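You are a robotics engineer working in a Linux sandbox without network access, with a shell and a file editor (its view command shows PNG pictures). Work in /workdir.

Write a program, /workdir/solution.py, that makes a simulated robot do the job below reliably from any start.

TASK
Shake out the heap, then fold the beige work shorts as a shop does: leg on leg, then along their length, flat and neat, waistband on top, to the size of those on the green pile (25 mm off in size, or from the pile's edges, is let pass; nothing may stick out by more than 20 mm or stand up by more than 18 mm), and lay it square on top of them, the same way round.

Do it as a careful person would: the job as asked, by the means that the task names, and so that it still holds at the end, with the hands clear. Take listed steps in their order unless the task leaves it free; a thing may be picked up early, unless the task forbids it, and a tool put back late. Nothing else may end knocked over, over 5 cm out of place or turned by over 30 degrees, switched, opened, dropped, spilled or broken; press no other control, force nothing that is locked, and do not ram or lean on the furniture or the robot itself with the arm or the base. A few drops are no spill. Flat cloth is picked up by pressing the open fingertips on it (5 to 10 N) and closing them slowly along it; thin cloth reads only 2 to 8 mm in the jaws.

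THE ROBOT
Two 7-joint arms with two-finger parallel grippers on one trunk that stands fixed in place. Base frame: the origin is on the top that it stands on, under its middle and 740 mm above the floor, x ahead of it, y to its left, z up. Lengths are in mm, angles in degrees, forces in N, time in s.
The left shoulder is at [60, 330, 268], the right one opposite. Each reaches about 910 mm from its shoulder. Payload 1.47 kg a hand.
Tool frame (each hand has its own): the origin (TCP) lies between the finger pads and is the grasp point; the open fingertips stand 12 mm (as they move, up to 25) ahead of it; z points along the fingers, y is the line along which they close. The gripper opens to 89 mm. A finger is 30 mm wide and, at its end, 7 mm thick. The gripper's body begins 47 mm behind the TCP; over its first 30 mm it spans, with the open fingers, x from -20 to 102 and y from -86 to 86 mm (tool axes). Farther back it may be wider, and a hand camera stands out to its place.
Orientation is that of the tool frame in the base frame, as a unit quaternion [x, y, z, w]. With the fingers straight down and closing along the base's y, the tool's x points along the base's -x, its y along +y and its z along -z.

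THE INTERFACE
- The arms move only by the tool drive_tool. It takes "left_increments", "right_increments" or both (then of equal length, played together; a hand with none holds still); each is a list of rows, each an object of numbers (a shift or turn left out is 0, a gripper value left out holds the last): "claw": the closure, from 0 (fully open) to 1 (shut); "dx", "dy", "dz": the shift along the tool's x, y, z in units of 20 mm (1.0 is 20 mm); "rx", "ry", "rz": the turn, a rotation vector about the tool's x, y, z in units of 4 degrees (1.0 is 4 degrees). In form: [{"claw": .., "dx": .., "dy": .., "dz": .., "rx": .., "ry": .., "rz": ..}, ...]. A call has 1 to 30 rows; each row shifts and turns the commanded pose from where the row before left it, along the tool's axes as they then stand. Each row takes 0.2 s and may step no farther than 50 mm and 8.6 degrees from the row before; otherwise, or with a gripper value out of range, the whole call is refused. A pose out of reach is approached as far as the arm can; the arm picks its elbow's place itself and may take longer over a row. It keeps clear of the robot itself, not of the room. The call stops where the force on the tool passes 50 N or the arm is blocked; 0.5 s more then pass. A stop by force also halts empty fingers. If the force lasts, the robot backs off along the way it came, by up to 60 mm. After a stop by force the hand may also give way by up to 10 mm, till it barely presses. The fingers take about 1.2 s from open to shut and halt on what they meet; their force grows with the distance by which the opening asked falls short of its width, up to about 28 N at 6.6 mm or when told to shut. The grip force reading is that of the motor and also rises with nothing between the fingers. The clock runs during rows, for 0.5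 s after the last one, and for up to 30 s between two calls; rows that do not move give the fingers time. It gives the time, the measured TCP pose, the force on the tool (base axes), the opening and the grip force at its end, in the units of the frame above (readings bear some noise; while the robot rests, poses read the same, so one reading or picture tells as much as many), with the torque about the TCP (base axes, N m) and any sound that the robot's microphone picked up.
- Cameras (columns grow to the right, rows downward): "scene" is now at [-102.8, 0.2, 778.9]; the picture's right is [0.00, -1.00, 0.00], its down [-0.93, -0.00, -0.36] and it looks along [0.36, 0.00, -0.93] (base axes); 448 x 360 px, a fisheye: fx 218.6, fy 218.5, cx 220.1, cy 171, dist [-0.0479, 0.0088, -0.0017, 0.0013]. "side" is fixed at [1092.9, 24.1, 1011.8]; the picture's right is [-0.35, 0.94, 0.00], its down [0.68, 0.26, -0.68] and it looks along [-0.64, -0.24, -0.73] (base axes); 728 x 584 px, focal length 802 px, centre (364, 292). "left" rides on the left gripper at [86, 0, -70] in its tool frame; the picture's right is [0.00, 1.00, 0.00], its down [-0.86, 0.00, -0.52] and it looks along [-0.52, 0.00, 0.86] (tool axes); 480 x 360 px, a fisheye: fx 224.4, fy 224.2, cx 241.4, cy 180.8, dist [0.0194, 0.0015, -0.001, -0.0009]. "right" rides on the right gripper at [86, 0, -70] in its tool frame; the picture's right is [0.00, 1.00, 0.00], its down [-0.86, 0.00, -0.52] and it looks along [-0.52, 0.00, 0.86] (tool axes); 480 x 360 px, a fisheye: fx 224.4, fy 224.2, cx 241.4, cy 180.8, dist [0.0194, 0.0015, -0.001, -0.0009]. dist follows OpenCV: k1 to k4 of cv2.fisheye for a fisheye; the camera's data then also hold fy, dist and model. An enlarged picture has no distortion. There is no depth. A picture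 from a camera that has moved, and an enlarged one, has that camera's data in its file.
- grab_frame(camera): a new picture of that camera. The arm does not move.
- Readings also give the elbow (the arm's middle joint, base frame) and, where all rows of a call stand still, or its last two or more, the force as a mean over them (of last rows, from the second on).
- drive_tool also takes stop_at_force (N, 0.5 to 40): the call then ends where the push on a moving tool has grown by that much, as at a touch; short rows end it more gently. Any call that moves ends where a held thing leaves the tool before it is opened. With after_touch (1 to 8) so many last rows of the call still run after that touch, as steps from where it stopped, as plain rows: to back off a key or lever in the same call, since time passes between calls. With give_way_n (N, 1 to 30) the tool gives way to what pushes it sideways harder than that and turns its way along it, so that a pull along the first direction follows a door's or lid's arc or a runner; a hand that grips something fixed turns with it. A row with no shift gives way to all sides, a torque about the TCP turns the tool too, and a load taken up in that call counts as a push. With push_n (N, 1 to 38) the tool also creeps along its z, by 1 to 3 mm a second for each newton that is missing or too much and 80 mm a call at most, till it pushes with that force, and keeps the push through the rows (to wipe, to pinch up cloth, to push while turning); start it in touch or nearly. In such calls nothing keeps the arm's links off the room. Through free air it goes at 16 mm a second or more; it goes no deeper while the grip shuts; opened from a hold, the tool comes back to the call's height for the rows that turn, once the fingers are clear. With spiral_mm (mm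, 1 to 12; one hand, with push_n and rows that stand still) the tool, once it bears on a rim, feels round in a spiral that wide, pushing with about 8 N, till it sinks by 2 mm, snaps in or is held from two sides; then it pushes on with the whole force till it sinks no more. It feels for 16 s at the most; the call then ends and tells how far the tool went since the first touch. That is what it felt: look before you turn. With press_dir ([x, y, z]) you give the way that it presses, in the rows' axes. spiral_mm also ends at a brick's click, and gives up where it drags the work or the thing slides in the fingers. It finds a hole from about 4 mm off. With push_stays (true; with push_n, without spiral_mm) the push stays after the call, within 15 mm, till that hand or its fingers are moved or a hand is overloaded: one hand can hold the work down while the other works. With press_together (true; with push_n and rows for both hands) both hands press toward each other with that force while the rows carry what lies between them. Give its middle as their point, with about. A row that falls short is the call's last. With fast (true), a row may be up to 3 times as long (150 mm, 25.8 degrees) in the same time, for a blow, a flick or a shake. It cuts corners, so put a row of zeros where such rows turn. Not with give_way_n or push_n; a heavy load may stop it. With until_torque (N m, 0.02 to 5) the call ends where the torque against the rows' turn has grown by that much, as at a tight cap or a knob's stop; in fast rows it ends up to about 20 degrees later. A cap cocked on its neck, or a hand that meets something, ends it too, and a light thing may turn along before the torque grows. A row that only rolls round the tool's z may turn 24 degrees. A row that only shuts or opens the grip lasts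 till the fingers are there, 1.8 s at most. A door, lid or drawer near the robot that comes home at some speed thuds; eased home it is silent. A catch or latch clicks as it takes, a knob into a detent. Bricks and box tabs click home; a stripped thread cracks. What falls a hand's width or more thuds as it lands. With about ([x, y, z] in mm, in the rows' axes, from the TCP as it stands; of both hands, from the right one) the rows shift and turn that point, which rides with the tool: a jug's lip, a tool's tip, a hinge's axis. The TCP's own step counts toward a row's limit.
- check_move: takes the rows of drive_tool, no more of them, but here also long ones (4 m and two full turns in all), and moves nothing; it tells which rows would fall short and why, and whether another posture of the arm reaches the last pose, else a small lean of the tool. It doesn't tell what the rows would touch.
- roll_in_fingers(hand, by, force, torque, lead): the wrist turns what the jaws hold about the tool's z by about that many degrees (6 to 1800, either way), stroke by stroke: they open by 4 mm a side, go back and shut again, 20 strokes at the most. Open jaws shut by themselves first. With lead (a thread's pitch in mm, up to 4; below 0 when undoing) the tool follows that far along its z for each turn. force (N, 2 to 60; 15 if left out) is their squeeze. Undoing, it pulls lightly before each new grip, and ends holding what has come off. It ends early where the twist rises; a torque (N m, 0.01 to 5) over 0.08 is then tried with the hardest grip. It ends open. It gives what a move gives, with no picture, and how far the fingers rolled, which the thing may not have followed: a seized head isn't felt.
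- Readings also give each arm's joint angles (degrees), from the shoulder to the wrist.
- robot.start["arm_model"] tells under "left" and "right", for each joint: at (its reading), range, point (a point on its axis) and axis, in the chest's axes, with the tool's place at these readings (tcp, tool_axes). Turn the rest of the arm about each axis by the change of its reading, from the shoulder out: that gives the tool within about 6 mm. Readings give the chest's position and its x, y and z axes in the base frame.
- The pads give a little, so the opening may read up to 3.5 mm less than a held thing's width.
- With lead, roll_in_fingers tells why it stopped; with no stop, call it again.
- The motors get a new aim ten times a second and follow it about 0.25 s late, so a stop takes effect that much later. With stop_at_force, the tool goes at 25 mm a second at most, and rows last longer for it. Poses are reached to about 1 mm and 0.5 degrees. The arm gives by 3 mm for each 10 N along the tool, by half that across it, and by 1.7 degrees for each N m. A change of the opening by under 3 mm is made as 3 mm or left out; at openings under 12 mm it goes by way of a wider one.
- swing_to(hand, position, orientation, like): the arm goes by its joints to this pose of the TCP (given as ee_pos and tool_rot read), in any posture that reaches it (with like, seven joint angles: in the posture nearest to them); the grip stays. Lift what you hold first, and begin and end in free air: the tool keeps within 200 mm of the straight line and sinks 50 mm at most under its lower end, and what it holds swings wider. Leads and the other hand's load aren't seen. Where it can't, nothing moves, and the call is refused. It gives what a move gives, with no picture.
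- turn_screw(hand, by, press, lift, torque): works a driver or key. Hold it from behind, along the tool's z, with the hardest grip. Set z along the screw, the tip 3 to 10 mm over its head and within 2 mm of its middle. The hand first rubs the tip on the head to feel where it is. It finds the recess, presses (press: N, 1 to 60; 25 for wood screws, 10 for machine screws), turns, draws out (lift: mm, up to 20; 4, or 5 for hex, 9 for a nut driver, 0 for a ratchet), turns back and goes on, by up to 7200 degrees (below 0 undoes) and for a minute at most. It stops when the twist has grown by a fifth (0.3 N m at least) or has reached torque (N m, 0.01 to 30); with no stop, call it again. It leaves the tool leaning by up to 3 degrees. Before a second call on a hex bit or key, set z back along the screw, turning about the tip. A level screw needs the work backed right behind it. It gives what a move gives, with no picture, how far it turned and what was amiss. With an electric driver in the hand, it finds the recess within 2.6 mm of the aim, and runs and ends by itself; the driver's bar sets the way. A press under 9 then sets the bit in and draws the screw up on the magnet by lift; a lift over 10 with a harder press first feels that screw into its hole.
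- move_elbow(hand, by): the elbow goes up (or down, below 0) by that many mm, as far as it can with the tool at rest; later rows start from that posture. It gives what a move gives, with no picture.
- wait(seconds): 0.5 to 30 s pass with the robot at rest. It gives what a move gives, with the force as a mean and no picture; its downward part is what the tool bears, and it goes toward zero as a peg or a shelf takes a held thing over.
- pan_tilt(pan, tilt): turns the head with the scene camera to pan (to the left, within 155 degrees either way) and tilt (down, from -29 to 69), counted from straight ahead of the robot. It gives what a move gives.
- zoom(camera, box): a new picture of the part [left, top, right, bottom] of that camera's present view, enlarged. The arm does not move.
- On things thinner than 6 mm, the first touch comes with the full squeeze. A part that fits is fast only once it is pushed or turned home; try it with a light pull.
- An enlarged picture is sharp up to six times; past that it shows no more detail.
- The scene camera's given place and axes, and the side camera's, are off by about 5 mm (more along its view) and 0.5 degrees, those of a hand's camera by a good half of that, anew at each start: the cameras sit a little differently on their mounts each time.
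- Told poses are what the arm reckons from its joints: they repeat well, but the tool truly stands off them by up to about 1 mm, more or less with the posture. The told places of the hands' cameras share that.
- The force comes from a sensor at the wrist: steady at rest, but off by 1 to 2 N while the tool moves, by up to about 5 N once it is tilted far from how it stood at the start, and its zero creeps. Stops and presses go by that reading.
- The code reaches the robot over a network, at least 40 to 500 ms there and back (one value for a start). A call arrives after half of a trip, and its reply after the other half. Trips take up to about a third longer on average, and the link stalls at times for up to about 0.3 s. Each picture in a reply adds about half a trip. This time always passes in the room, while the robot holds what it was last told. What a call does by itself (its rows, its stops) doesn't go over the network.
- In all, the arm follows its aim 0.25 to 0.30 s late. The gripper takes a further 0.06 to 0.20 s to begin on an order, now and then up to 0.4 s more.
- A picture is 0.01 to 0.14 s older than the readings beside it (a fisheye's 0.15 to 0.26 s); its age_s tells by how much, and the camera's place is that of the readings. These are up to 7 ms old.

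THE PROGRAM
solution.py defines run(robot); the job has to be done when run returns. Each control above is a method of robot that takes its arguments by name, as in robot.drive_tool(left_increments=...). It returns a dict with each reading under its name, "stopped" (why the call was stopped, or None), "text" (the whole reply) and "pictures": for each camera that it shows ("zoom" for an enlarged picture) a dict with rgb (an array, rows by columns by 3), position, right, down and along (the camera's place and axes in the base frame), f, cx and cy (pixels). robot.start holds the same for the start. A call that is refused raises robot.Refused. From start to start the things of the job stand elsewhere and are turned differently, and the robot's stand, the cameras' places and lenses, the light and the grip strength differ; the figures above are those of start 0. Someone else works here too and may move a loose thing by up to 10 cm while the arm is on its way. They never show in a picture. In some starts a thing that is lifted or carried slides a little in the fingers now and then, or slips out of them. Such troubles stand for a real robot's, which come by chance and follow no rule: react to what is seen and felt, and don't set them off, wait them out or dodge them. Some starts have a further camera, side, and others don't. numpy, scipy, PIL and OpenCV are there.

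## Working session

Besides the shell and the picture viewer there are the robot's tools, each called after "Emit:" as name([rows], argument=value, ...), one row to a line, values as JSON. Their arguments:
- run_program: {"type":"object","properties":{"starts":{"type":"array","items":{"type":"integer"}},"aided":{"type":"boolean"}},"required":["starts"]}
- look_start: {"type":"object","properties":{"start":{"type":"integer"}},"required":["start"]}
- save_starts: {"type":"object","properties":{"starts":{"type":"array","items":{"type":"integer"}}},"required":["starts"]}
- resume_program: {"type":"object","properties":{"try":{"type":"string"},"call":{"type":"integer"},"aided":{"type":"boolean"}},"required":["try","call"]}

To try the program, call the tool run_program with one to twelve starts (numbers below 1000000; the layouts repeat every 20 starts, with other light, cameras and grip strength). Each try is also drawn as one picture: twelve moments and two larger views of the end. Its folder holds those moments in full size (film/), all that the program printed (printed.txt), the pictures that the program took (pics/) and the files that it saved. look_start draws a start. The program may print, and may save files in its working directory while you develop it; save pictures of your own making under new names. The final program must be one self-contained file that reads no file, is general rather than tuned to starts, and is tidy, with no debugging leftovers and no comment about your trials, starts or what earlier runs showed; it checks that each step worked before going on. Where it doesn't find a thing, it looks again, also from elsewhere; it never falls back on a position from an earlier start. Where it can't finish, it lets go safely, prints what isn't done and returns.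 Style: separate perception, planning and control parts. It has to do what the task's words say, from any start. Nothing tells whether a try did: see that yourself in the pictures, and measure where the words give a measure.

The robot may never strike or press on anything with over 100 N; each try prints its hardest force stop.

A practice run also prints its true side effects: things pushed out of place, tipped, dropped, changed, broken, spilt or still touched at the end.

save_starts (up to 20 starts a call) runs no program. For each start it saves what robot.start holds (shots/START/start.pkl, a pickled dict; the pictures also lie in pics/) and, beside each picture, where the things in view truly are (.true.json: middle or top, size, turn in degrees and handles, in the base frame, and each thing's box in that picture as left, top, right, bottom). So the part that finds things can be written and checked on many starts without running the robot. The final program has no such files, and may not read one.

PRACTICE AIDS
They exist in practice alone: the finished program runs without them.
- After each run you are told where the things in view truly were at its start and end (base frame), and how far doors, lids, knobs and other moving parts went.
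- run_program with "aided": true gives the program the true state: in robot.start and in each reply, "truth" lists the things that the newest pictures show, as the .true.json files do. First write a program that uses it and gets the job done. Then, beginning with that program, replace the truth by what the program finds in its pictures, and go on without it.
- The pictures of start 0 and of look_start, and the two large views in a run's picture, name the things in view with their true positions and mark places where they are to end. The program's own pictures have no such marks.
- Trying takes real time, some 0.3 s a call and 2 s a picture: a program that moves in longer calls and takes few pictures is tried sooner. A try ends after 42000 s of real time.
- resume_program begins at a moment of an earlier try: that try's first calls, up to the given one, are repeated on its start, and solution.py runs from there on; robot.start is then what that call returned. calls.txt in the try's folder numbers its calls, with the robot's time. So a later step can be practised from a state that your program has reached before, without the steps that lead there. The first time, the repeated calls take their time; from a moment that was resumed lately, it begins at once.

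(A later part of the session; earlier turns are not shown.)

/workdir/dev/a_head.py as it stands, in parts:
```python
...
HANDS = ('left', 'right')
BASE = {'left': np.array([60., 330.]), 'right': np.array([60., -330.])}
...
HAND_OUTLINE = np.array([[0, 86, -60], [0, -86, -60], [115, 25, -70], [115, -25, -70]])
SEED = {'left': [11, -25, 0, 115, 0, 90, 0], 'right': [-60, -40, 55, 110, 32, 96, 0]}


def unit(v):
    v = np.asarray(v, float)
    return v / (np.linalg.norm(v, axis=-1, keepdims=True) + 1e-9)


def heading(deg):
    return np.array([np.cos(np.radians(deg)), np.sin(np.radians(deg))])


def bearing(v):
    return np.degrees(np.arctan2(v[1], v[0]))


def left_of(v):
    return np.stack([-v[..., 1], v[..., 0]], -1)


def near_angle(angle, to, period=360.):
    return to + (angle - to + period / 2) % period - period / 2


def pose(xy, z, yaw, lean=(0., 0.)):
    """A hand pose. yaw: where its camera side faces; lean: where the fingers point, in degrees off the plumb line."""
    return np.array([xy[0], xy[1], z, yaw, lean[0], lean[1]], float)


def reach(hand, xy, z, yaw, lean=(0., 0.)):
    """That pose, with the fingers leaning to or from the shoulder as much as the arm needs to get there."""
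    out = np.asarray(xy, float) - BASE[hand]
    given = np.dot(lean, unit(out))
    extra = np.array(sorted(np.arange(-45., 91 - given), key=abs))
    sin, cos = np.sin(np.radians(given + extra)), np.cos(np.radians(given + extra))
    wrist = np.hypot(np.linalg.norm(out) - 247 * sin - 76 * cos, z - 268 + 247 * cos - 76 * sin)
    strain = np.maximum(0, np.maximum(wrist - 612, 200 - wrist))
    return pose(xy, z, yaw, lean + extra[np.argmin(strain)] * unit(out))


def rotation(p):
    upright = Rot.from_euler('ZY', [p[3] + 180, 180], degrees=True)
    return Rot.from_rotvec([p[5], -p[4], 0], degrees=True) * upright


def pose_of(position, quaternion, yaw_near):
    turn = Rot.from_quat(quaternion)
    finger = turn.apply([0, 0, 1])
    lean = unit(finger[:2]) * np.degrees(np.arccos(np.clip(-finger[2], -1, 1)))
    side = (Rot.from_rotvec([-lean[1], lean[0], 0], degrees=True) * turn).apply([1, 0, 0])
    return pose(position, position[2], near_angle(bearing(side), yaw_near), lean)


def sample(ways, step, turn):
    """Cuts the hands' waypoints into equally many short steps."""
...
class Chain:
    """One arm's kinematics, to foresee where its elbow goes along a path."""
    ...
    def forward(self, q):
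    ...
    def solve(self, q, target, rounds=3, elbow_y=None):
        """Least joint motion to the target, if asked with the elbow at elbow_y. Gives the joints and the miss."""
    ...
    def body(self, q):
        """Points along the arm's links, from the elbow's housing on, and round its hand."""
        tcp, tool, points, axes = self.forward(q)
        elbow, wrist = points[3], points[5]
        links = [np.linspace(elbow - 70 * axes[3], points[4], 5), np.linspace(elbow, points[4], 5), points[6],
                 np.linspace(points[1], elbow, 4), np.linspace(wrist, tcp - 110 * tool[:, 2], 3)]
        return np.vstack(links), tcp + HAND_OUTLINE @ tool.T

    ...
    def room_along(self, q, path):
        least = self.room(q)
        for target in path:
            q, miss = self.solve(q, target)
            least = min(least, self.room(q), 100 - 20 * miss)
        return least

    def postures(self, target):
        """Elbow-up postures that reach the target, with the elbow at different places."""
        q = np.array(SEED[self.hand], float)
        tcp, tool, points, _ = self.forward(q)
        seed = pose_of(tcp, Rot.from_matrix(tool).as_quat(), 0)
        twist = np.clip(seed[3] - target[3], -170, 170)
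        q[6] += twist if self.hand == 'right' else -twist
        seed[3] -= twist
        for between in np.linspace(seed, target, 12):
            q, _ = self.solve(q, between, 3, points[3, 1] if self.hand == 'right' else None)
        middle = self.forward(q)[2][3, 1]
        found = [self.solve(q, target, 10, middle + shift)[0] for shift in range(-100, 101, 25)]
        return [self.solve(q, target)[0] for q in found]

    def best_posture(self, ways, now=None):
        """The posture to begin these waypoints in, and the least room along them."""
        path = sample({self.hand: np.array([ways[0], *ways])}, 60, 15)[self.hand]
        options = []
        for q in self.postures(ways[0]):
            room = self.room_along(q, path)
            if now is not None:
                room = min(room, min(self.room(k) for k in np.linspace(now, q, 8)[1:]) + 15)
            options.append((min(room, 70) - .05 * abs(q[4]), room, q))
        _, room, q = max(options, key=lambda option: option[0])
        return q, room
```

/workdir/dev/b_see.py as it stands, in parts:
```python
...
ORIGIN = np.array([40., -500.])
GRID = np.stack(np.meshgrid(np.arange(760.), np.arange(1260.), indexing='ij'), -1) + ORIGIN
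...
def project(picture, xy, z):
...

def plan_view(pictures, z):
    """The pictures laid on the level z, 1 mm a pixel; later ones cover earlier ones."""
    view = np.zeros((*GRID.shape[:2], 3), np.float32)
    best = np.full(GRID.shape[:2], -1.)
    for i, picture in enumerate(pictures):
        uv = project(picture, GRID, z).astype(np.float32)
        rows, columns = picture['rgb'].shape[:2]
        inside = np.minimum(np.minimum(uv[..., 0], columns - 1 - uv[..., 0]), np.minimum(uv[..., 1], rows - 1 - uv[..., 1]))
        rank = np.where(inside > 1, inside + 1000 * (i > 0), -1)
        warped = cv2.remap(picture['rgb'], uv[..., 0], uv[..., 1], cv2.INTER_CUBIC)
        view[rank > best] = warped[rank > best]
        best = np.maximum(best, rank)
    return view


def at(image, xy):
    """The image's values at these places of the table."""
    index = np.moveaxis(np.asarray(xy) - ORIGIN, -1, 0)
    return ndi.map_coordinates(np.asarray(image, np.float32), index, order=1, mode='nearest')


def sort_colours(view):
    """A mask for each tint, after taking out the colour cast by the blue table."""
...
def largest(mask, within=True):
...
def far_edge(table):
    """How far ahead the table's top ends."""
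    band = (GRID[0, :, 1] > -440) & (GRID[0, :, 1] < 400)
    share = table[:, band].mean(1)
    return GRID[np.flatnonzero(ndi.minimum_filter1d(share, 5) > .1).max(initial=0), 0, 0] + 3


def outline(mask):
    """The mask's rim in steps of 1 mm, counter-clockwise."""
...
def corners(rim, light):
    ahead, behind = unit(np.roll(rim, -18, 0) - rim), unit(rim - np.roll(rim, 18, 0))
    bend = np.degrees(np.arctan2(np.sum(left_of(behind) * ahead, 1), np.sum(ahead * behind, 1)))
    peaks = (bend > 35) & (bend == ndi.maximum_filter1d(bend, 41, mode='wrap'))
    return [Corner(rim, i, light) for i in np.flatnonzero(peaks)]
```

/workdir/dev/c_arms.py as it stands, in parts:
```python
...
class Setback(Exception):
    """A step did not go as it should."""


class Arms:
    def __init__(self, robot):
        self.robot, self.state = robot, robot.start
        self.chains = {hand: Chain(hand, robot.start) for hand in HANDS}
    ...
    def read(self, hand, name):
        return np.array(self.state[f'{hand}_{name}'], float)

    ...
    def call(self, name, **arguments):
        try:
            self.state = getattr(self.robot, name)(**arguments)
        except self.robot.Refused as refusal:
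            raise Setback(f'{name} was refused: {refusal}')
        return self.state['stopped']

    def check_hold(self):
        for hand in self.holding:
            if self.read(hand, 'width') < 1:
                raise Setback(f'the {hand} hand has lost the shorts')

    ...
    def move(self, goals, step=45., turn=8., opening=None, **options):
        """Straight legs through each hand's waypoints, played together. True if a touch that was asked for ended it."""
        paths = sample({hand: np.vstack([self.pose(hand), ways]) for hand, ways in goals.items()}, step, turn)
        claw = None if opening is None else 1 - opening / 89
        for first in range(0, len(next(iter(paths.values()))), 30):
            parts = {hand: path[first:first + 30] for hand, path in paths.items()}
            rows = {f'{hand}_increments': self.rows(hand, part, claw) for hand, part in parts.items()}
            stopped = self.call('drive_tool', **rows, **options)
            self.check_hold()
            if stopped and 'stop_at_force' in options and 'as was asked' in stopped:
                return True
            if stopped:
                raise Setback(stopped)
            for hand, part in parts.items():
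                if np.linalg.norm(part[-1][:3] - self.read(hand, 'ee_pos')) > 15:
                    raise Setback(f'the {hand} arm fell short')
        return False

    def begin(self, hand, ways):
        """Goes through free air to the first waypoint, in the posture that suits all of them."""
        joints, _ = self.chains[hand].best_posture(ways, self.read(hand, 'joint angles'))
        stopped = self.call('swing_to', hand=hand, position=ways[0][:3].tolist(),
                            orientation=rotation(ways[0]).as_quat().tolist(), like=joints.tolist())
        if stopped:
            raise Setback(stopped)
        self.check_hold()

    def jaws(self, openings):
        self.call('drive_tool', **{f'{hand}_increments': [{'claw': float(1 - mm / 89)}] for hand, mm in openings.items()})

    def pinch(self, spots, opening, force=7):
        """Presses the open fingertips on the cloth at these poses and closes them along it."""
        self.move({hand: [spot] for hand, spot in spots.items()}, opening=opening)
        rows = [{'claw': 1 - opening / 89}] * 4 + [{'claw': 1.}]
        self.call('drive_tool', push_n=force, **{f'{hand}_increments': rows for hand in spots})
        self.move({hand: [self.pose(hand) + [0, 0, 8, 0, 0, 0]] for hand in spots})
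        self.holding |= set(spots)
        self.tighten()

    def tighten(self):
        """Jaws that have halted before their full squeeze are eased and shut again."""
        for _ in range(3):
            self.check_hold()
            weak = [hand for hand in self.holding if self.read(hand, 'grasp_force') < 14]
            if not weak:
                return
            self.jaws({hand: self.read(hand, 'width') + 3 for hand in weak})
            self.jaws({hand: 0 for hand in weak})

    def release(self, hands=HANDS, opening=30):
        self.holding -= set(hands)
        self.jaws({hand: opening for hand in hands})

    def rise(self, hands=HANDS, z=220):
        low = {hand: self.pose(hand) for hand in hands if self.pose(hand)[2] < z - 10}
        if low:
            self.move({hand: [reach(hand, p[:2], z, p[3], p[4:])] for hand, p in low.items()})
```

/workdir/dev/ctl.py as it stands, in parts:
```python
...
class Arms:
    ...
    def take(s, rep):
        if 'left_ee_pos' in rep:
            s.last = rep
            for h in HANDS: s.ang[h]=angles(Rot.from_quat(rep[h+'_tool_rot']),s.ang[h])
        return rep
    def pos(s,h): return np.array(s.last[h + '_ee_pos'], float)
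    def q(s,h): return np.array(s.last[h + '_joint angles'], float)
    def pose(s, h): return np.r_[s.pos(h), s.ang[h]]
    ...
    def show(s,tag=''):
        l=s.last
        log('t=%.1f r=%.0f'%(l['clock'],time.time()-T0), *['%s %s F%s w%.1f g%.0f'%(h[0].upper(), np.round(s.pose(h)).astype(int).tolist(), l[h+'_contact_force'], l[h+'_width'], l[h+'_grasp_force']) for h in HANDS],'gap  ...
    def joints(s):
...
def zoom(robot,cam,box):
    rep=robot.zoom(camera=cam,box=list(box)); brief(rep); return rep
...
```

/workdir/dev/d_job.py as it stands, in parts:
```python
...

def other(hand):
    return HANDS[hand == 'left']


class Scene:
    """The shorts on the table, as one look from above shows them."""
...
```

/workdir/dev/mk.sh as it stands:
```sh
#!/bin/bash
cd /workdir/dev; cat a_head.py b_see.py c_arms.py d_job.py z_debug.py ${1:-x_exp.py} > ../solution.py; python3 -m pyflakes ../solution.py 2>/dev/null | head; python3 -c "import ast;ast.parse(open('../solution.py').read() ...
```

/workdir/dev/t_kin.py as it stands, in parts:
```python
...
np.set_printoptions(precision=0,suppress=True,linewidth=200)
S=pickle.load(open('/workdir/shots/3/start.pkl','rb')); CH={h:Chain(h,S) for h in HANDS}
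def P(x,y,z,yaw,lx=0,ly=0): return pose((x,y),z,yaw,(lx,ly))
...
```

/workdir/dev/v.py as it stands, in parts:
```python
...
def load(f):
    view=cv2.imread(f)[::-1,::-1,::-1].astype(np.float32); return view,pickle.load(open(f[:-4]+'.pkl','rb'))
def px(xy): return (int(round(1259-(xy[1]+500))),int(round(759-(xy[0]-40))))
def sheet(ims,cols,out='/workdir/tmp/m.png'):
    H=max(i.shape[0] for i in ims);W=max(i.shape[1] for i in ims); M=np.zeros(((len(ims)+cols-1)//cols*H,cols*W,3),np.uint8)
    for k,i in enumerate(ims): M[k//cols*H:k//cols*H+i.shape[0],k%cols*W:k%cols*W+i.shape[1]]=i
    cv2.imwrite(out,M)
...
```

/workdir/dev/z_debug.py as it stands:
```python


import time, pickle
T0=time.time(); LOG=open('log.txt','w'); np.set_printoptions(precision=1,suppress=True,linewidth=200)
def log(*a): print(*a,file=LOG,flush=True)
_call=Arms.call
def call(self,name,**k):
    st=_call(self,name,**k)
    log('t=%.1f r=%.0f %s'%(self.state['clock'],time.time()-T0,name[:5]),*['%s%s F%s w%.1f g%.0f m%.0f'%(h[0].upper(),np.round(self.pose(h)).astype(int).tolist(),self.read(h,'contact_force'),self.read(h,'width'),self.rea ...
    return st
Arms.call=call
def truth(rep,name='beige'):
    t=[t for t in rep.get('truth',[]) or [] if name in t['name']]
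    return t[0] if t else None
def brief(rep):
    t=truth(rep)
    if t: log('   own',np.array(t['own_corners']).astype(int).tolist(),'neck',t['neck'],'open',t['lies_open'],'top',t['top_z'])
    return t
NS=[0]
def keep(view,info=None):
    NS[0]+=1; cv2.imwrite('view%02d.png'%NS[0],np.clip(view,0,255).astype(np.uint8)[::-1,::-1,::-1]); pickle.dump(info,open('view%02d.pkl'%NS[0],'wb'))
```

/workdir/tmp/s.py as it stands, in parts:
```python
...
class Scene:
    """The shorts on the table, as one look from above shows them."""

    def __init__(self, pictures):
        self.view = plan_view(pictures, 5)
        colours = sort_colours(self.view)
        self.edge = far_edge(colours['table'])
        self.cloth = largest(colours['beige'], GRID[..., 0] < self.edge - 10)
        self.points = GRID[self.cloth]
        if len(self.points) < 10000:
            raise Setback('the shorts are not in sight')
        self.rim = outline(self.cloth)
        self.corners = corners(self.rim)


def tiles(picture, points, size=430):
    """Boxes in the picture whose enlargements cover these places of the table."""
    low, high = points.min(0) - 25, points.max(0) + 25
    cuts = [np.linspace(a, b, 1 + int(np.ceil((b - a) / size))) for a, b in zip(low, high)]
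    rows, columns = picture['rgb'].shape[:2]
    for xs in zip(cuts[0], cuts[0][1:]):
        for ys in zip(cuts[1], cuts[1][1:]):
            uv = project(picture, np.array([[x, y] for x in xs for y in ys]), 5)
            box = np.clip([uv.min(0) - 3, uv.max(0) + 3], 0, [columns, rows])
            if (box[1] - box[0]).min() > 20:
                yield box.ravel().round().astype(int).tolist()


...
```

```bash
cd /workdir; python3 - <<'E'
s=open('dev/c_arms.py').read()
i=s.index("    def begin("); j=s.index("    def jaws(")
s=s[:i]+'''    def foresee(self, hand, ways, others_joints=None):
        """The posture to begin these waypoints in and the least room along them, with the other arm at rest."""
        if others_joints is None:
            others_joints = self.read(other(hand), 'joint angles')
        self.chains[hand].obstacle = self.chains[other(hand)].body(others_joints)[0]
        return self.chains[hand].best_posture(ways)

    def swing(self, hand, ways):
        joints, _ = self.foresee(hand, ways)
        stopped = self.call('swing_to', hand=hand, position=ways[0][:3].tolist(),
                            orientation=rotation(ways[0]).as_quat().tolist(), like=joints.tolist())
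        if stopped:
            raise Setback(stopped)
        self.check_hold()

    def begin(self, hand, ways):
        """Goes through free air to the first waypoint, in the posture that suits all of them."""
        try:
            self.swing(hand, ways)
        except Setback:
            middle = (self.pose(hand) + ways[0]) / 2
            out = middle[:2] - BASE[hand]
            self.swing(hand, [reach(hand, BASE[hand] + unit(out) * max(np.linalg.norm(out), 430), 380, middle[3])])
            self.swing(hand, ways)

'''+s[j:]
i=s.index("    def pinch("); j=s.index("    def tighten(")
s=s[:i]+'''    def pinch(self, spots, opening, inwards=None, sweep=0., force=7):
        """Presses the open fingertips on the cloth at these poses and closes them along it."""
        self.move({hand: [spot] for hand, spot in spots.items()}, opening=opening)
        rows = {}
        for hand, spot in spots.items():
            rows[hand] = [{'claw': 1 - opening / 89}] * 4
            if sweep:
                shift = sweep * np.sign(inwards[hand] @ rotation(spot).apply([0, 1, 0])[:2]) / 80
                rows[hand] += [{'claw': float(1 - mm / 89), 'dy': float(shift)} for mm in np.linspace(opening, 12, 5)[1:]]
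            rows[hand] += [{'claw': 1.}]
        self.call('drive_tool', push_n=force, **{f'{hand}_increments': rows[hand] for hand in spots})
        self.move({hand: [self.pose(hand) + [0, 0, 8, 0, 0, 0]] for hand in spots})
        self.holding |= set(spots)
        self.tighten()

'''+s[j:]
open('dev/c_arms.py','w').write(s)
s=open('dev/a_head.py').read()
s=s.replace("def unit(v):","def other(hand):\n    return HANDS[hand == 'left']\n\n\ndef unit(v):")
s=s.replace("def best_posture(self, ways, now=None):","def best_posture(self, ways):").replace('''            if now is not None:
                room = min(room, min(self.room(k) for k in np.linspace(now, q, 8)[1:]) + 15)
''','')
open('dev/a_head.py','w').write(s)
E
grep -n "control" dev/b_see.py dev/c_arms.py; cat > tmp/p8.py <<'E'
import sys
args=sys.argv[1:]; exec(open('/workdir/dev/v.py').read().split("if __name__")[0])
ims=[]
for f in args:
    view,info=load(f); g=largest(sort_colours(view)['green']); im=np.ascontiguousarray(view[::-1,::-1,::-1]).astype(np.uint8)
    for p in outline(g): im[px(p)[::-1]]=(0,0,255)
    print(f,info['edge'],info['green'] and (info['green'].get('centre') or info['green']))
    ims.append(im[100:700,0:560])
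sheet([cv2.resize(i,None,fx=.6,fy=.6) for i in ims],4)
E
python3 tmp/p8.py runs/015_start*/view01.png
```

```text
dev/c_arms.py:3:# ---------------------------------------------------------------- control
runs/015_start0/view01.png 674.0 [455.0, 492.0, 24.0]
runs/015_start1/view01.png 576.0 [385.0, 450.0, 24.0]
runs/015_start11/view01.png 625.0 [421.0, 422.0, 24.0]
runs/015_start12/view01.png 581.0 [405.0, 449.0, 24.0]
runs/015_start15/view01.png 582.0 [372.0, 500.0, 24.0]
runs/015_start17/view01.png 576.0 [366.0, 461.0, 24.0]
runs/015_start19/view01.png 581.0 [390.0, 433.0, 24.0]
runs/015_start2/view01.png 580.0 [390.0, 431.0, 24.0]
runs/015_start4/view01.png 679.0 [465.0, 500.0, 24.0]
runs/015_start5/view01.png 677.0 [486.0, 466.0, 24.0]
runs/015_start7/view01.png 670.0 [474.0, 388.0, 24.0]
runs/015_start9/view01.png 578.0 [368.0, 475.0, 24.0]
```

```bash
cd /workdir; cat > dev/d_job.py <<'E'


# ---------------------------------------------------------------- planning

PARK = {'left': pose((330, 470), 400, 0), 'right': pose((340, -325), 700, 0, (30, 0))}
LOOKOUT = pose((335, -100), 500, 0, (15, 0))
SIDE = {'left': 1, 'right': -1}
OPENING, INSET, TOUCH_Z, HOVER_Z = 36., 14., 40., 150.
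PILE_TOP = 32.


class Scene:
    """The shorts on the table, as one look from above shows them."""

    def __init__(self, pictures):
        self.view = plan_view(pictures, 5)
        self.colours = sort_colours(self.view)
        self.edge = far_edge(self.colours['table'])
        self.cloth = largest(self.colours['beige'], (GRID[..., 0] < self.edge - 10) & (GRID[..., 1] < 400))
        self.points = GRID[self.cloth]
        if len(self.points) < 10000:
            raise Setback('the shorts are not in sight')
        self.rim = outline(self.cloth)
        self.corners = corners(self.rim, np.log(self.view.mean(-1) + 8))


class Frame:
    """Axes on the table: along the shorts from the waist to the hems, and across them to the left."""

    def __init__(self, origin, angle):
        self.origin, self.angle = origin, angle
        self.axes = np.array([heading(angle), heading(angle + 90)])

    def local(self, xy):
        return (xy - self.origin) @ self.axes.T

    def place(self, along, across):
        return self.origin + np.array([along, across]) @ self.axes


def square_to_right_edge(rim, most_x=np.inf):
    """The frame of folded shorts: at their near end, on their straight right edge."""
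    rim = rim[rim[:, 0] < most_x]
    counts = []
    for angle in np.arange(-30, 30.1, .5):
        across = rim @ heading(angle + 90)
        counts.append((np.clip(1 - (across - np.percentile(across, 3)) / 6, 0, 1).sum(), angle))
    angle = max(counts)[1]
    local = Frame(np.zeros(2), angle).local(rim)
    right = np.percentile(local[:, 1], 8)
    near = np.percentile(local[(local[:, 1] > right + 25) & (local[:, 1] < right + 150), 0], 20)
    return Frame(Frame(np.zeros(2), angle).place(near, right), angle)


class Pile:
    def __init__(self, pictures):
        self.view = plan_view(pictures, PILE_TOP)
        green = largest(sort_colours(self.view)['green'])
        if green.sum() < 30000:
            raise Setback('the green pile is not in sight')
        self.points, self.rim = GRID[green], outline(green)
        self.frame = square_to_right_edge(self.rim)
        local = self.frame.local(self.rim)
        self.length, self.width = np.percentile(local[:, 0], 90), np.percentile(local[:, 1], 98)


def mirror_frame(scene, left, right):
    """The frame on the middle of the waist about which the outline is most alike, and how far its halves differ."""
    rim = scene.rim[scene.rim[:, 0] < scene.edge - 15][::3]
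    gap = ndi.distance_transform_edt(scene.cloth) + ndi.distance_transform_edt(~scene.cloth)
    options = []
    for turn in np.arange(-6, 6.1, .5):
        angle = bearing(left - right) - 90 + turn
        for shift in range(-12, 13, 2):
            frame = Frame((left + right) / 2 + shift * heading(angle + 90), angle)
            mirrored = frame.origin + (frame.local(rim) * [1, -1]) @ frame.axes
            misses = at(gap, mirrored[mirrored[:, 0] < scene.edge - 15])
            options.append((misses.mean(), np.percentile(misses, 95), frame))
    _, miss, frame = min(options, key=lambda option: option[0])
    return frame, miss


def edge_point(scene, frame, along, side):
    """Where the outline's left (1) or right (-1) edge is, so far from the waist, and the way into the cloth."""
    local = frame.local(scene.rim)
    ends = [side * (side * local[np.abs(local[:, 0] - s) < 2, 1]).max() for s in (along - 15, along, along + 15)]
    edge = unit(frame.place(along + 15, ends[2]) - frame.place(along - 15, ends[0]))
    return Spot(frame.place(along, ends[1]), -side * left_of(edge))


class Spot:
    def __init__(self, tip, inward):
        self.tip, self.inward = tip, inward


def tiles(picture, points, size=430):
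    """Boxes in the picture whose enlargements cover these places of the table."""
    low, high = points.min(0) - 25, points.max(0) + 25
    cuts = [np.linspace(a, b, 1 + int(np.ceil((b - a) / size))) for a, b in zip(low, high)]
    rows, columns = picture['rgb'].shape[:2]
    for xs in zip(cuts[0], cuts[0][1:]):
        for ys in zip(cuts[1], cuts[1][1:]):
            uv = project(picture, np.array([[x, y] for x in xs for y in ys]), 5)
            box = np.clip([uv.min(0) - 3, uv.max(0) + 3], 0, [columns, rows])
            if (box[1] - box[0]).min() > 20:
                yield box.ravel().round().astype(int).tolist()


def natural_yaw(hand, xy):
    return bearing(np.asarray(xy) - BASE[hand])


class Grip:
    """A hand's pinch of a spot on the outline, with the jaws closing along the way into the cloth."""

    def __init__(self, hand, spot, flipped=False, inset=INSET):
        self.hand, self.spot, self.xy = hand, spot, spot.tip + inset * spot.inward
        natural = natural_yaw(hand, self.xy)
        self.yaw = near_angle(bearing(spot.inward) + 90, natural, 180)
        if flipped:
            self.yaw -= 180 * np.sign(self.yaw - natural)

    def above(self, z):
        return reach(self.hand, self.xy, z, self.yaw)

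    def turned(self, direction, to, xy):
        """The hand's yaw that turns this direction of the pinched cloth to that bearing, with the hand at xy."""
        return near_angle(self.yaw + to - bearing(direction), natural_yaw(self.hand, xy))


def trail_path(grip, edge, pile, twist):
    """Hanging from one hand, and from there drawn out along the table."""
    hand = grip.hand
    far, left = min(edge - 90, 520), pile.frame.origin[1]
    first, last = {'left': ((far, -290), (290, min(left - 60, 210))), 'right': ((far, left - 100), (350, -350))}[hand]
    first, last = np.array(first), np.array(last)
    yaw = grip.turned(grip.spot.inward, bearing(last - first) + twist, (420, -80))
    return [reach(hand, (420, -80), 720, yaw, (25, -25 * SIDE[hand])), reach(hand, first, 700, yaw),
            *[reach(hand, first + share * (last - first), z, yaw) for share, z in ((.3, 500), (.65, 260), (1, 45))]]


def waist_pose(grip, x, z, middle, span):
    xy = (x, middle + SIDE[grip.hand] * span / 2)
    return reach(grip.hand, xy, z, grip.turned(grip.spot.band, -110 * SIDE[grip.hand], (400, xy[1])))


# ---------------------------------------------------------------- the job

class Job:
    def __init__(self, robot):
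        self.robot, self.arms = robot, Arms(robot)
        self.grips, self.pile, self.edge = {}, None, None

    def park(self, hand):
        if hand not in self.arms.holding and np.linalg.norm(self.arms.pose(hand) - PARK[hand]) > 10:
            self.arms.rise([hand])
            self.arms.begin(hand, [PARK[hand]])

    def look(self, hand, where, kind):
        self.arms.rise([hand])
        self.arms.begin(hand, [where])
        self.arms.jaws({hand: 80})
        self.seen = self.robot.grab_frame(camera=hand)
        wide = self.seen['pictures'][hand]
        close = [self.robot.zoom(camera=hand, box=box)['pictures']['zoom'] for box in tiles(wide, kind([wide]).points)]
        return kind([wide, *close])

    def survey(self):
        hand = 'left' if 'right' in self.arms.holding else 'right'
        self.park(other(hand))
        scene = self.look(hand, LOOKOUT, Scene)
        self.edge = self.edge or scene.edge
        return scene

    def find_pile(self, near):
        self.pile = self.look('left', pose(near - [110, 0], 480, 0, (15, 0)), Pile)

    def confirm(self, grip):
        """Looks at the spot from just above it, and moves the grip to where the spot is now."""
        scene = Scene([self.robot.grab_frame(camera=grip.hand)['pictures'][grip.hand]])
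        places = scene.rim
        if isinstance(grip.spot, Corner):
            places = np.array([[0, 0]] + [c.tip for c in scene.corners if c.inward @ grip.spot.inward > .7])
        shift = min(places - grip.spot.tip, key=np.linalg.norm)
        log('confirm', grip.hand, grip.spot.tip, shift)
        if np.linalg.norm(shift) > 22:
            raise Setback('the shorts are not where they were')
        grip.xy = grip.xy + shift

    def take(self, grips, later=None, **options):
        for grip in grips:
            self.arms.begin(grip.hand, [grip.above(HOVER_Z + 50), grip.above(TOUCH_Z), *(later or {}).get(grip.hand, [])])
        self.arms.move({grip.hand: [grip.above(HOVER_Z)] for grip in grips}, opening=70)
        for grip in grips:
            self.confirm(grip)
        self.arms.move({grip.hand: [grip.above(70)] for grip in grips}, opening=OPENING)
        self.arms.pinch({grip.hand: grip.above(TOUCH_Z) for grip in grips}, OPENING,
                        {grip.hand: grip.spot.inward for grip in grips}, **options)
        self.grips.update({grip.hand: grip for grip in grips})

    def let_go(self, hands=HANDS):
        self.arms.release(hands)
        self.arms.rise(hands)

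    def best_grip(self, hands, spot):
        options = []
        for hand in hands:
            rest = None if other(hand) in self.arms.holding else self.arms.chains[other(hand)].best_posture([PARK[other(hand)]])[0]
            for flipped in (False, True):
                grip = Grip(hand, spot, flipped)
                ways = [grip.above(HOVER_Z + 50), grip.above(TOUCH_Z)]
                room = self.arms.foresee(hand, ways, rest)[1]
                options.append((min(room, 40) - 3 * np.linalg.norm(ways[1][4:]) - 5 * flipped, grip))
        return max(options, key=lambda option: option[0])

    def trail(self, grip, twist):
        hand, ways = grip.hand, trail_path(grip, self.edge, self.pile, twist)
        self.park(other(hand))
        raised = reach(hand, (self.arms.pose(hand)[:2] + ways[0][:2]) / 2, 400, self.arms.pose(hand)[3])
        self.arms.move({hand: [raised]})
        log('trail', hand, twist, ways[0], self.arms.foresee(hand, ways)[1])
        self.arms.begin(hand, ways)
        self.arms.move({hand: [ways[0] - [0, 0, 70, 0, 0, 0], ways[0]] * 2}, step=100, fast=True)
        self.arms.move({hand: ways[1:2]})
        self.arms.call('wait', seconds=.5)
        brief(self.robot.zoom(camera='scene', box=[90, 10, 390, 310]))
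        self.arms.move({hand: ways[2:]})

    def spread(self):
        """With a waist corner in each hand: stretches the waistband, shakes, and draws the shorts onto the table."""
        middle = min(-20, self.pile.frame.origin[1] - 310)

        def both(points, span):
            return {hand: [waist_pose(self.grips[hand], x, z, middle, span) for x, z in points] for hand in HANDS}

        span = min(280, np.linalg.norm(self.arms.pose('left')[:2] - self.arms.pose('right')[:2]))
        self.arms.move({hand: [reach(hand, self.arms.pose(hand)[:2], 200, self.arms.pose(hand)[3])] for hand in HANDS})
        self.arms.move(both([(420, 560)], span))
        self.arms.move({'left': both([(420, 560)], 500)['left']}, step=10, stop_at_force=3)
        span = self.arms.pose('left')[1] - self.arms.pose('right')[1] - 6
        log('span', span)
        self.arms.move(both([(420, 560)], span))
        self.arms.move(both([(490, 500), (410, 570)] * 2 + [(420, 560)], span), step=120, fast=True)
        path = both([(self.edge + 60, 520), (self.edge + 50, 90), (400, 60), (WAIST_X, 42)], span)
        for hand in HANDS:
            self.arms.begin(hand, [self.arms.pose(hand), *path[hand]])
        brief(self.robot.zoom(camera='scene', box=[90, 10, 390, 310]))
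        self.arms.move(path, step=35)
        self.let_go()

    def fold_legs(self, scene, frame, corner, **options):
        along = min(420, frame.local(np.array([scene.edge - 30, frame.origin[1] - 270]))[0])
        grips = [Grip('left', corner), Grip('right', edge_point(scene, frame, along, -1))]
        path = {}
        for grip in grips:
            s, r = frame.local(grip.xy) * [1, -1]
            way = [Frame.place(frame, s, -(r - 8 * angle / 180) * heading(angle)[0]) for angle in range(15, 181, 15)]
            heights = 36 + 100 * np.sin(np.radians(range(15, 181, 15)))
            turn = near_angle(-2 * (bearing(grip.spot.inward) - frame.angle - 90), 0)
            path[grip.hand] = [reach(grip.hand, xy, z, grip.yaw + turn * (i + 1) / 12) for i, (xy, z) in enumerate(zip(way, heights))]
        self.take(grips[::-1], path, **options)
        self.arms.move(path, step=30)
        self.let_go()

    def fold_onto_pile(self, scene, **options):
        frame, pile = square_to_right_edge(scene.rim, scene.edge - 15), self.pile
        along = pile.length - 5
        grips = [Grip(hand, edge_point(scene, frame, along, SIDE[hand])) for hand in HANDS]
        log('half', frame.origin, frame.angle, [g.spot.tip for g in grips])
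        lift, lay = {}, {}
        for grip in grips:
            across = frame.local(grip.xy)[1] - 6 * SIDE[grip.hand]
            lean, yaw = -25 * SIDE[grip.hand] * pile.frame.axes[1], pile.frame.angle + near_angle(grip.yaw - frame.angle, 0) // 90 * 0
            lift[grip.hand] = [reach(grip.hand, frame.place(along - 20, across), z, grip.yaw, lean * share) for z, share in ((100, .3), (370, 1))]
            points = [(-40, 370), (-30, 320), (along - 50, 100), (along - 15, 70)]
            lay[grip.hand] = [reach(grip.hand, pile.frame.place(s, across + 4), z, yaw, lean) for s, z in points]
        self.take(grips[::-1], {hand: lift[hand] + lay[hand] for hand in HANDS}, **options)
        self.arms.move(lift, step=30)
        brief(self.robot.zoom(camera='scene', box=[90, 10, 390, 310]))
        self.arms.move({hand: lay[hand][:1] for hand in HANDS}, step=30)
        self.arms.call('wait', seconds=1)
        brief(self.robot.zoom(camera='scene', box=[40, 10, 300, 270]))
        self.arms.move({hand: lay[hand][1:] for hand in HANDS}, step=25)
        self.let_go()


WAIST_X = 200
E
cat > dev/x_exp.py <<'E'

def snap(job,tag,sc=None):
    sc=sc or job.survey(); t=brief(job.seen); keep(sc.view,dict(t=t,V=tag,edge=job.edge,green=truth(job.seen,'green')))
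    log('VIEW',NS[0],tag,['%s w%.0f a%.0f'%(c.tip.round(),c.waist,c.angle) for c in sc.corners if c.waist>4]); return sc
def run(robot):
    job=Job(robot); a=job.arms; robot.pan_tilt(pan=0,tilt=40)
    V=int(truth(robot.start)['centre'][0])%12; log('V',V)
    sc=snap(job,'heap'); job.find_pile(GRID[largest(sc.colours['green'])].mean(0)); p=job.pile
    keep(p.view,dict(t=None,green=truth(job.seen,'green'))); log('pile',p.frame.origin,p.frame.angle,p.length,p.width,truth(job.seen,'green'))
    twists=[[0,180,90,0,180],[180,0,-90,0,180],[30,210,0,90,180]][V%3]; flat=None
    for k in range(7):
        try:
            if k: sc=snap(job,'k%d'%k)
            cs=[c for c in sc.corners if c.tip[0]<job.edge-15 and c.tip[1]>-410]
            cs.sort(key=lambda c:-c.waist*(np.exp(-((c.angle-97)/18)**2) if k==0 and V%4 else 1))
            if a.holding:
                h=list(a.holding)[0]; far=[c for c in cs if c.waist>15 and 170<np.linalg.norm(c.tip-a.pose(h)[:2])<385]
                if far:
                    r,g=job.best_grip([other(h)],far[0]); log('second',r,g.xy,g.yaw); job.take([g]); job.spread(); continue
                job.trail(job.grips[h],twists[k%5]); continue
            pairs=[(c,d) for c in cs for d in cs if min(c.waist,d.waist)>12 and c.tip[1]>d.tip[1] and 200<np.linalg.norm(c.tip-d.tip)<390]
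            if pairs:
                l,r=pairs[0]; fr,miss=mirror_frame(sc,l.tip,r.tip); w=np.linalg.norm(l.tip-r.tip); log('pair',l.tip,r.tip,w,fr.origin,fr.angle,miss)
                if w>345 and miss<18 and abs(fr.angle)<15 and fr.origin[0]<270: flat=(fr,r); break
                job.take([Grip('right',r),Grip('left',l)]); job.spread(); continue
            r,g=job.best_grip(HANDS,cs[0]); log('first',g.hand,r,g.xy,g.yaw,bearing(g.spot.inward),bearing(g.spot.band)); job.park(other(g.hand)); job.take([g]); job.trail(g,twists[k%5])
        except Setback as e:
            log('SETBACK',e); job.let_go()
    if flat:
        try:
            job.fold_legs(sc,*flat,sweep=15*(V//2%2)); sc=snap(job,'F1')
            job.fold_onto_pile(sc,sweep=15*(V%2))
        except Setback as e:
            log('SETBACK',e); job.let_go()
        job.park('right'); job.find_pile(p.points.mean(0)) if 0 else None
        a.begin('left',[pose(p.points.mean(0)-[110,0],480,0,(15,0))]); a.jaws({'left':80}); rep=robot.grab_frame(camera='left'); w=rep['pictures']['left']
        keep(plan_view([w]+[robot.zoom(camera='left',box=b)['pictures']['zoom'] for b in tiles(w,p.points)],45),dict(t=brief(rep),V='end')); log(truth(rep))
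E
sed -i 's/ + near_angle(grip.yaw - frame.angle, 0) \/\/ 90 \* 0//' dev/d_job.py; dev/mk.sh
python3 - <<'E'
import json,glob
for s in range(20):
    try:
        t=[t for t in json.load(open(f'/workdir/shots/{s}/pics/000_scene.true.json'))['things'] if 'beige' in t['name']][0]
        print(s,t['centre'],int(t['centre'][0])%12,t['own_corners'][3])
    except Exception as e: print(s,e)
E
```

```text
0 [409.0, -185.0, 30.0] 1 [312.0, -192.0, 3.0]
1 [344.0, -260.0, 30.0] 8 [248.0, -281.0, 3.0]
2 [338.0, -270.0, 30.0] 2 [244.0, -299.0, 3.0]
3 [380.0, -256.0, 30.0] 8 [282.0, -258.0, 3.0]
4 [516.0, -269.0, 30.0] 0 [419.0, -283.0, 3.0]
5 [480.0, -251.0, 30.0] 0 [385.0, -231.0, 3.0]
6 [464.0, -184.0, 30.0] 8 [369.0, -161.0, 3.0]
7 [451.0, -267.0, 30.0] 7 [369.0, -320.0, 3.0]
8 [472.0, -211.0, 30.0] 4 [376.0, -229.0, 3.0]
9 [374.0, -209.0, 30.0] 2 [281.0, -240.0, 3.0]
10 [449.0, -259.0, 30.0] 5 [366.0, -310.0, 3.0]
11 [375.0, -180.0, 30.0] 3 [277.0, -172.0, 3.0]
12 [394.0, -250.0, 30.0] 10 [311.0, -300.0, 3.0]
13 [431.0, -259.0, 30.0] 11 [349.0, -313.0, 3.0]
14 [471.0, -200.0, 30.0] 3 [374.0, -205.0, 3.0]
15 [311.0, -196.0, 30.0] 11 [217.0, -222.0, 3.0]
16 [439.0, -186.0, 30.0] 7 [343.0, -204.0, 3.0]
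17 [336.0, -176.0, 30.0] 0 [239.0, -189.0, 3.0]
18 [362.0, -274.0, 30.0] 2 [266.0, -254.0, 3.0]
19 [321.0, -200.0, 30.0] 9 [239.0, -254.0, 3.0]
```

```bash
cd /workdir; cat > dev/mock.py <<'E'
import sys,pickle,copy,types
src=''.join(open('/workdir/dev/'+f).read() for f in ('a_head.py','b_see.py','c_arms.py','d_job.py')); exec(src)
np.set_printoptions(precision=0,suppress=True,linewidth=220)
S=pickle.load(open('/workdir/shots/3/start.pkl','rb'))
log=lambda *a:None; brief=lambda *a:None
class Mock:
    class Refused(Exception): pass
    def __init__(s):
        s.ch={h:Chain(h,S) for h in HANDS}; s.q={h:s.ch[h].best_posture([PARK[h]])[0] for h in HANDS}; s.start=dict(S); s.start.update(s.rep()); s.reset()
    def reset(s): s.worst={h:(999,None) for h in HANDS}; s.miss=(0,None); s.gap=(999,None)
    def rep(s,st=None):
        r=dict(stopped=st,clock=0)
        for h in HANDS:
            t,R,_,_=s.ch[h].forward(s.q[h]); r.update({h+'_ee_pos':t,h+'_tool_rot':Rot.from_matrix(R).as_quat(),h+'_joint angles':s.q[h],h+'_width':3,h+'_grasp_force':28,h+'_contact_force':[0,0,0]})
        return r
    def note(s):
        b={h:s.ch[h].body(s.q[h]) for h in HANDS}; T=[s.ch[h].forward(s.q[h])[0].round().tolist() for h in HANDS]
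        g=min(cdist(b['left'][0],b['right'][0]).min()-100,cdist(b['left'][1],b['right'][0]).min()-55,cdist(b['left'][0],b['right'][1]).min()-55,cdist(b['left'][1],b['right'][1]).min()-15)
        if g<s.gap[0]: s.gap=(round(g),T)
        for h,t in zip(HANDS,T):
            r=s.ch[h].room(s.q[h])
            if r<s.worst[h][0]: s.worst[h]=(round(r),t,s.q[h].round().astype(int).tolist())
    def swing_to(s,hand,position,orientation,like): s.q[hand]=np.array(like); s.note(); return s.rep()
    def wait(s,**k): return s.rep()
    def zoom(s,**k): return s.rep()
    def drive_tool(s,**k):
        cur={h:list(s.ch[h].forward(s.q[h])[:2]) for h in HANDS}; hs=[h for h in HANDS if h+'_increments' in k]
        for i in range(len(k[hs[0]+'_increments'])):
            for h in hs:
                r=k[h+'_increments'][i]; d=np.array([r.get(n,0) for n in ('dx','dy','dz')])*20; w=np.array([r.get(n,0) for n in ('rx','ry','rz')])*4
                f=3 if k.get('fast') else 1; assert np.linalg.norm(d)<=50*f and np.linalg.norm(w)<=8.6*f,(d,w)
                cur[h][0]=cur[h][0]+cur[h][1]@d; cur[h][1]=cur[h][1]@Rot.from_rotvec(w,degrees=True).as_matrix()
                s.q[h],m=s.ch[h].solve(s.q[h],pose_of(cur[h][0],Rot.from_matrix(cur[h][1]).as_quat(),0),5)
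                if m>s.miss[0]: s.miss=(round(m),h,cur[h][0].round().tolist())
            s.note()
            if 'stop_at_force' in k and len(hs)==1 and cur['left'][0][1]-cur['right'][0][1]>345 and cur['left'][0][2]>300: return s.rep('as was asked')
        return s.rep()
    def report(s,tag): print(tag,'L',s.worst['left'] if s.worst['left'][0]<25 else s.worst['left'][0],'R',s.worst['right'] if s.worst['right'][0]<25 else s.worst['right'][0],'gap',s.gap if s.gap[0]<30 else s.gap[0],'miss',s.miss if s.miss[0]>1 else 0); s.reset()
def fake_scene(poly,E):
    m=np.zeros(GRID.shape[:2],np.uint8); cv2.fillPoly(m,[(np.array(poly)-ORIGIN)[:,::-1].astype(np.int32)],1); m=(m>0)&(GRID[...,0]<E+10)
    return types.SimpleNamespace(cloth=m,rim=outline(m),edge=E)
def spot(tip,inw,band=1):
    s=Spot(np.array(tip,float),heading(inw)); s.band=band*left_of(s.inward); return s
def make(E,pc,ang=0):
    r=Mock(); j=Job(r); j.edge=E; j.confirm=lambda g:None
    j.pile=types.SimpleNamespace(frame=Frame(Frame(np.array(pc,float),ang).place(-135,-160),ang),length=272,width=290); return r,j
def attempt(r,tag,f):
    try: f()
    except Setback as e: tag+=' SETBACK %s'%e
    r.report(tag)
LAY=[(576,(366,461),0,(232,-192)),(677,(486,466),8,(375,-240)),(670,(474,388),-5,(355,-325)),(580,(372,500),5,(235,-300))]
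E
cat > tmp/k2.py <<'E'
exec(open('/workdir/dev/mock.py').read())
for E,pc,ang,B in LAY:
    print('==',E,pc)
    r,j=make(E,pc,ang); s=spot(B,15); sc,g=j.best_grip(HANDS,s); print(g.hand,g.yaw,sc)
    attempt(r,'take',lambda:j.take([g]))
    for tw in (180,90,0): attempt(r,'trail%d'%tw,lambda:j.trail(g,tw))
    p=j.arms.pose(g.hand); s2=spot(p[:2]+([30,-340] if g.hand=='left' else [130,310]),20 if g.hand=='left' else 200,1); sc,g2=j.best_grip([other(g.hand)],s2)
    attempt(r,'take2',lambda:j.take([g2])); attempt(r,'spread',j.spread)
    c=min(-20,j.pile.frame.origin[1]-310); x=WAIST_X-10; half=[(0,183),(130,240),(440,285),(466,20),(277,0)]
    sc=fake_scene([(x+a,c+b) for a,b in half]+[(x+a,c-b) for a,b in half[::-1]],E); fr,miss=mirror_frame(sc,np.array([x,c+183]),np.array([x,c-183]))
    attempt(r,'F1',lambda:j.fold_legs(sc,fr,spot((x,c-183),33)))
    sc=fake_scene([(x+a,c+b) for a,b in half]+[(x,c)],E)
    attempt(r,'F2',lambda:j.fold_onto_pile(sc))
E
time python3 tmp/k2.py
```

```text
== 576 (366, 461)
left -74.99999999999999 40.0
take L 99 R 59 gap 103 miss 0
trail180 L 47 R 59 gap (26, [[460.0, -206.0, 708.0], [340.0, -325.0, 700.0]]) miss 0
trail90 L 47 R 59 gap 62 miss 0
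trail0 L 47 R 59 gap 52 miss 0
take2 L 95 R 105 gap 122 miss 0
spread L 79 R (19, [410.0, -194.0, 570.0], [-79, 14, 120, 63, -16, 118, -76]) gap 123 miss (65, 'left', [490.0, 154.0, 500.0])
F1 L 78 R 101 gap 56 miss 0
F2 L 121 R (1, [483.0, 325.0, 70.0], [-121, -60, 172, 60, 33, 40, 35]) gap 48 miss 0
== 677 (486, 466)
left -75.00000000000001 40.0
take L 116 R 59 gap 201 miss 0
trail180 L 42 R 59 gap 34 miss 0
trail90 L 53 R 59 gap 72 miss 0
trail0 L 42 R 59 gap 73 miss 0
take2 L 85 R 105 gap 124 miss 0
spread L 81 R (15, [410.0, -195.0, 570.0], [-73, 17, 119, 63, -19, 119, -74]) gap 123 miss (2, 'right', [410.0, -195.0, 570.0])
F1 L 78 R 87 gap 38 miss 0
F2 L 121 R (-1, [621.0, 348.0, 70.0], [-124, -89, 155, 25, 96, 22, -18]) gap 48 miss 0
== 670 (474, 388)
right 105.00000000000001 35.0
take L 148 R 81 gap 335 miss 0
trail180 L 148 R (-24, [367.0, -301.0, 106.0], [-38, -27, 46, 158, 28, 45, -175]) gap 242 miss (19, 'right', [350.0, -350.0, 45.0])
trail90 L 148 R (-24, [354.0, -335.0, 84.0], [-35, -23, 38, 162, 23, 39, -175]) gap 275 miss 0
trail0 L 148 R 39 gap 284 miss 0
take2 L 128 R 39 gap 135 miss 0
spread L 82 R (-57, [200.0, -242.0, 42.0], [-44, -116, 87, 158, 72, 128, -143]) gap 42 miss (2, 'right', [400.0, -242.0, 60.0])
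F1 L 78 R 46 gap (9, [[202.0, -245.0, 200.0], [612.0, -338.0, 200.0]]) miss 0
F2 L 126 R (21, [298.0, 267.0, 320.0], [-57, -40, 98, 89, 59, 69, 41]) gap 48 miss 0
== 580 (372, 500)
left -74.99999999999999 40.0
take L 56 R 59 gap 51 miss 0
trail180 L 49 R 59 gap (26, [[462.0, -206.0, 708.0], [340.0, -325.0, 700.0]]) miss 0
trail90 L 49 R 59 gap 63 miss 0
trail0 L 48 R 59 gap 54 miss 0
take2 L 95 R 105 gap 122 miss 0
spread L 79 R (19, [410.0, -194.0, 570.0], [-79, 14, 120, 63, -16, 118, -76]) gap 123 miss (47, 'left', [490.0, 154.0, 500.0])
F1 L 78 R 101 gap 57 miss 0
F2 L 123 R (23, [437.0, -0.0, 370.0], [-86, 12, 124, 106, 12, 67, 33]) gap 48 miss 0
real	0m14.935s
user	0m14.924s
sys	0m0.144s
```

```bash
cd /workdir; python3 - <<'E'
s=open('dev/a_head.py').read()
s=s.replace("SEED = {'left': [11, -25, 0, 115, 0, 90, 0], 'right': [-60, -40, 55, 110, 32, 96, 0]}","SEEDS = {'left': [[11, -25, 0, 115, 0, 90, 0]], 'right': [[-60, -40, 55, 110, 32, 96, 0], [30, 15, 0, 80, 0, 90, 0]]}")
s=s.replace("    return pose(xy, z, yaw, lean + extra[np.argmin(strain)] * unit(out))","    yaw = np.clip(yaw, bearing(out) - 150, bearing(out) + 150)\n    return pose(xy, z, yaw, lean + extra[np.argmin(strain)] * unit(out))")
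i=s.index("    def postures(")
s=s[:i]+'''    def postures(self, target):
        """Elbow-up postures that reach the target, with the elbow at different places."""
        for q in np.array(SEEDS[self.hand], float):
            tcp, tool, points, _ = self.forward(q)
            seed = pose_of(tcp, Rot.from_matrix(tool).as_quat(), 0)
            twist = np.clip(seed[3] - target[3], -170, 170)
            q[6] += twist if self.hand == 'right' else -twist
            seed[3] -= twist
            swivelled = q[2] != 0
            for between in np.linspace(seed, target, 12):
                q, _ = self.solve(q, between, 3, points[3, 1] if swivelled else None)
            middle = self.forward(q)[2][3, 1]
            for shift in range(-100, 101, 25):
                yield self.solve(self.solve(q, target, 10, middle + shift)[0], target)[0]

    def best_posture(self, ways, now=None):
        """The posture to begin these waypoints in, and the least room along them."""
        path = sample({self.hand: np.array([ways[0], *ways])}, 60, 15)[self.hand]
        options = []
        for q in self.postures(ways[0]):
            room, effort = self.room_along(q, path), 0
            if now is not None:
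                room = min(room, min(self.room(k) for k in np.linspace(now, q, 8)[1:]) + 25)
                effort = np.abs(q - now)[:3].max()
            options.append((min(room, 60) - .05 * abs(q[4]) - .08 * effort, room, q))
        _, room, q = max(options, key=lambda option: option[0])
        return q, room
'''
open('dev/a_head.py','w').write(s)
s=open('dev/c_arms.py').read()
s=s.replace("return self.chains[hand].best_posture(ways)","return self.chains[hand].best_posture(ways, self.read(hand, 'joint angles'))")
open('dev/c_arms.py','w').write(s)
s=open('dev/d_job.py').read()
s=s.replace("middle = min(-20, self.pile.frame.origin[1] - 310)\n","middle = min(-15, self.pile.frame.origin[1] - 305)\n        waist_x = max(self.edge - 475, 60 + np.sqrt(210 ** 2 - (158 + middle) ** 2))\n").replace("(WAIST_X, 42)","(waist_x, 42)").replace("\n\nWAIST_X = 200\n","")
open('dev/d_job.py','w').write(s)
s=open('tmp/k2.py').read().replace("c=min(-20,j.pile.frame.origin[1]-310); x=WAIST_X-10","c=min(-15,j.pile.frame.origin[1]-305); x=max(E-475,60+np.sqrt(210**2-(158+c)**2))-10; print(x,c)")
open('tmp/k2.py','w').write(s)
E
time python3 tmp/k2.py
```

```text
== 576 (366, 461)
left -74.99999999999999 40.0
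take L 99 R 59 gap 103 miss 0
trail180 L 47 R 59 gap (26, [[460.0, -206.0, 708.0], [340.0, -325.0, 700.0]]) miss 0
trail90 L 47 R 59 gap 73 miss 0
trail0 L 47 R 59 gap 52 miss 0
take2 L 95 R 62 gap 122 miss 0
spread L 92 R 56 gap 122 miss (7, 'left', [410.0, 159.0, 570.0])
203.78881623837282 -15
F1 L 97 R 49 gap 70 miss 0
F2 L 125 R 62 gap 44 miss 0
== 677 (486, 466)
left -75.00000000000001 40.0
take L 116 R 59 gap 201 miss 0
trail180 L 42 R 59 gap 34 miss 0
trail90 L (23, [520.0, -290.0, 700.0], [39, 35, 27, 45, -35, 13, 169]) R 59 gap 92 miss 0
trail0 L 42 R 59 gap 73 miss 0
take2 L 85 R 62 gap 124 miss 0
spread L 82 R 56 gap 122 miss 0
204.92457601494414 -16.23125962826009
F1 L 85 R 72 gap 49 miss 0
F2 L 125 R (-1, [621.0, 348.0, 70.0], [54, 88, -14, 25, 85, 19, -19]) gap 48 miss 0
== 670 (474, 388)
right 105.00000000000001 35.0
take L 148 R 67 gap 360 miss 0
trail180 L 148 R 49 gap 242 miss 0
trail90 L 148 R 59 gap 275 miss 0
trail0 L 148 R 39 gap 321 miss 0
take2 L 172 R 39 gap 135 miss 0
spread L 103 R 39 gap 42 miss 0
238.09873201225594 -64.62512642374543
F1 L 96 R 54 gap 32 miss 0
F2 L 142 R 67 gap 48 miss 0
== 580 (372, 500)
left -74.99999999999999 40.0
take L 56 R 59 gap 51 miss 0
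trail180 L 49 R 59 gap (26, [[462.0, -206.0, 708.0], [340.0, -325.0, 700.0]]) miss 0
trail90 L 49 R 59 gap 75 miss 0
trail0 L 48 R 59 gap 54 miss 0
take2 L 95 R 62 gap 122 miss 0
spread L 92 R 56 gap 122 miss (63, 'left', [490.0, 159.0, 500.0])
203.78881623837282 -15
F1 L 97 R 50 gap 70 miss 0
F2 L 124 R 38 gap 48 miss 0
real	0m18.822s
user	0m18.889s
sys	0m0.132s
```

```bash
cd /workdir; python3 - <<'E'
s=open('dev/c_arms.py').read()
s=s.replace('''    """A step did not go as it should."""
''','''    """A step did not go as it should."""


class Refusal(Setback):
    """The robot would not begin a step."""
''').replace("raise Setback(f'{name} was refused","raise Refusal(f'{name} was refused").replace("        except Setback:\n            middle","        except Refusal:\n            middle")
open('dev/c_arms.py','w').write(s)
E
dev/mk.sh
```

```text
(no output)
```

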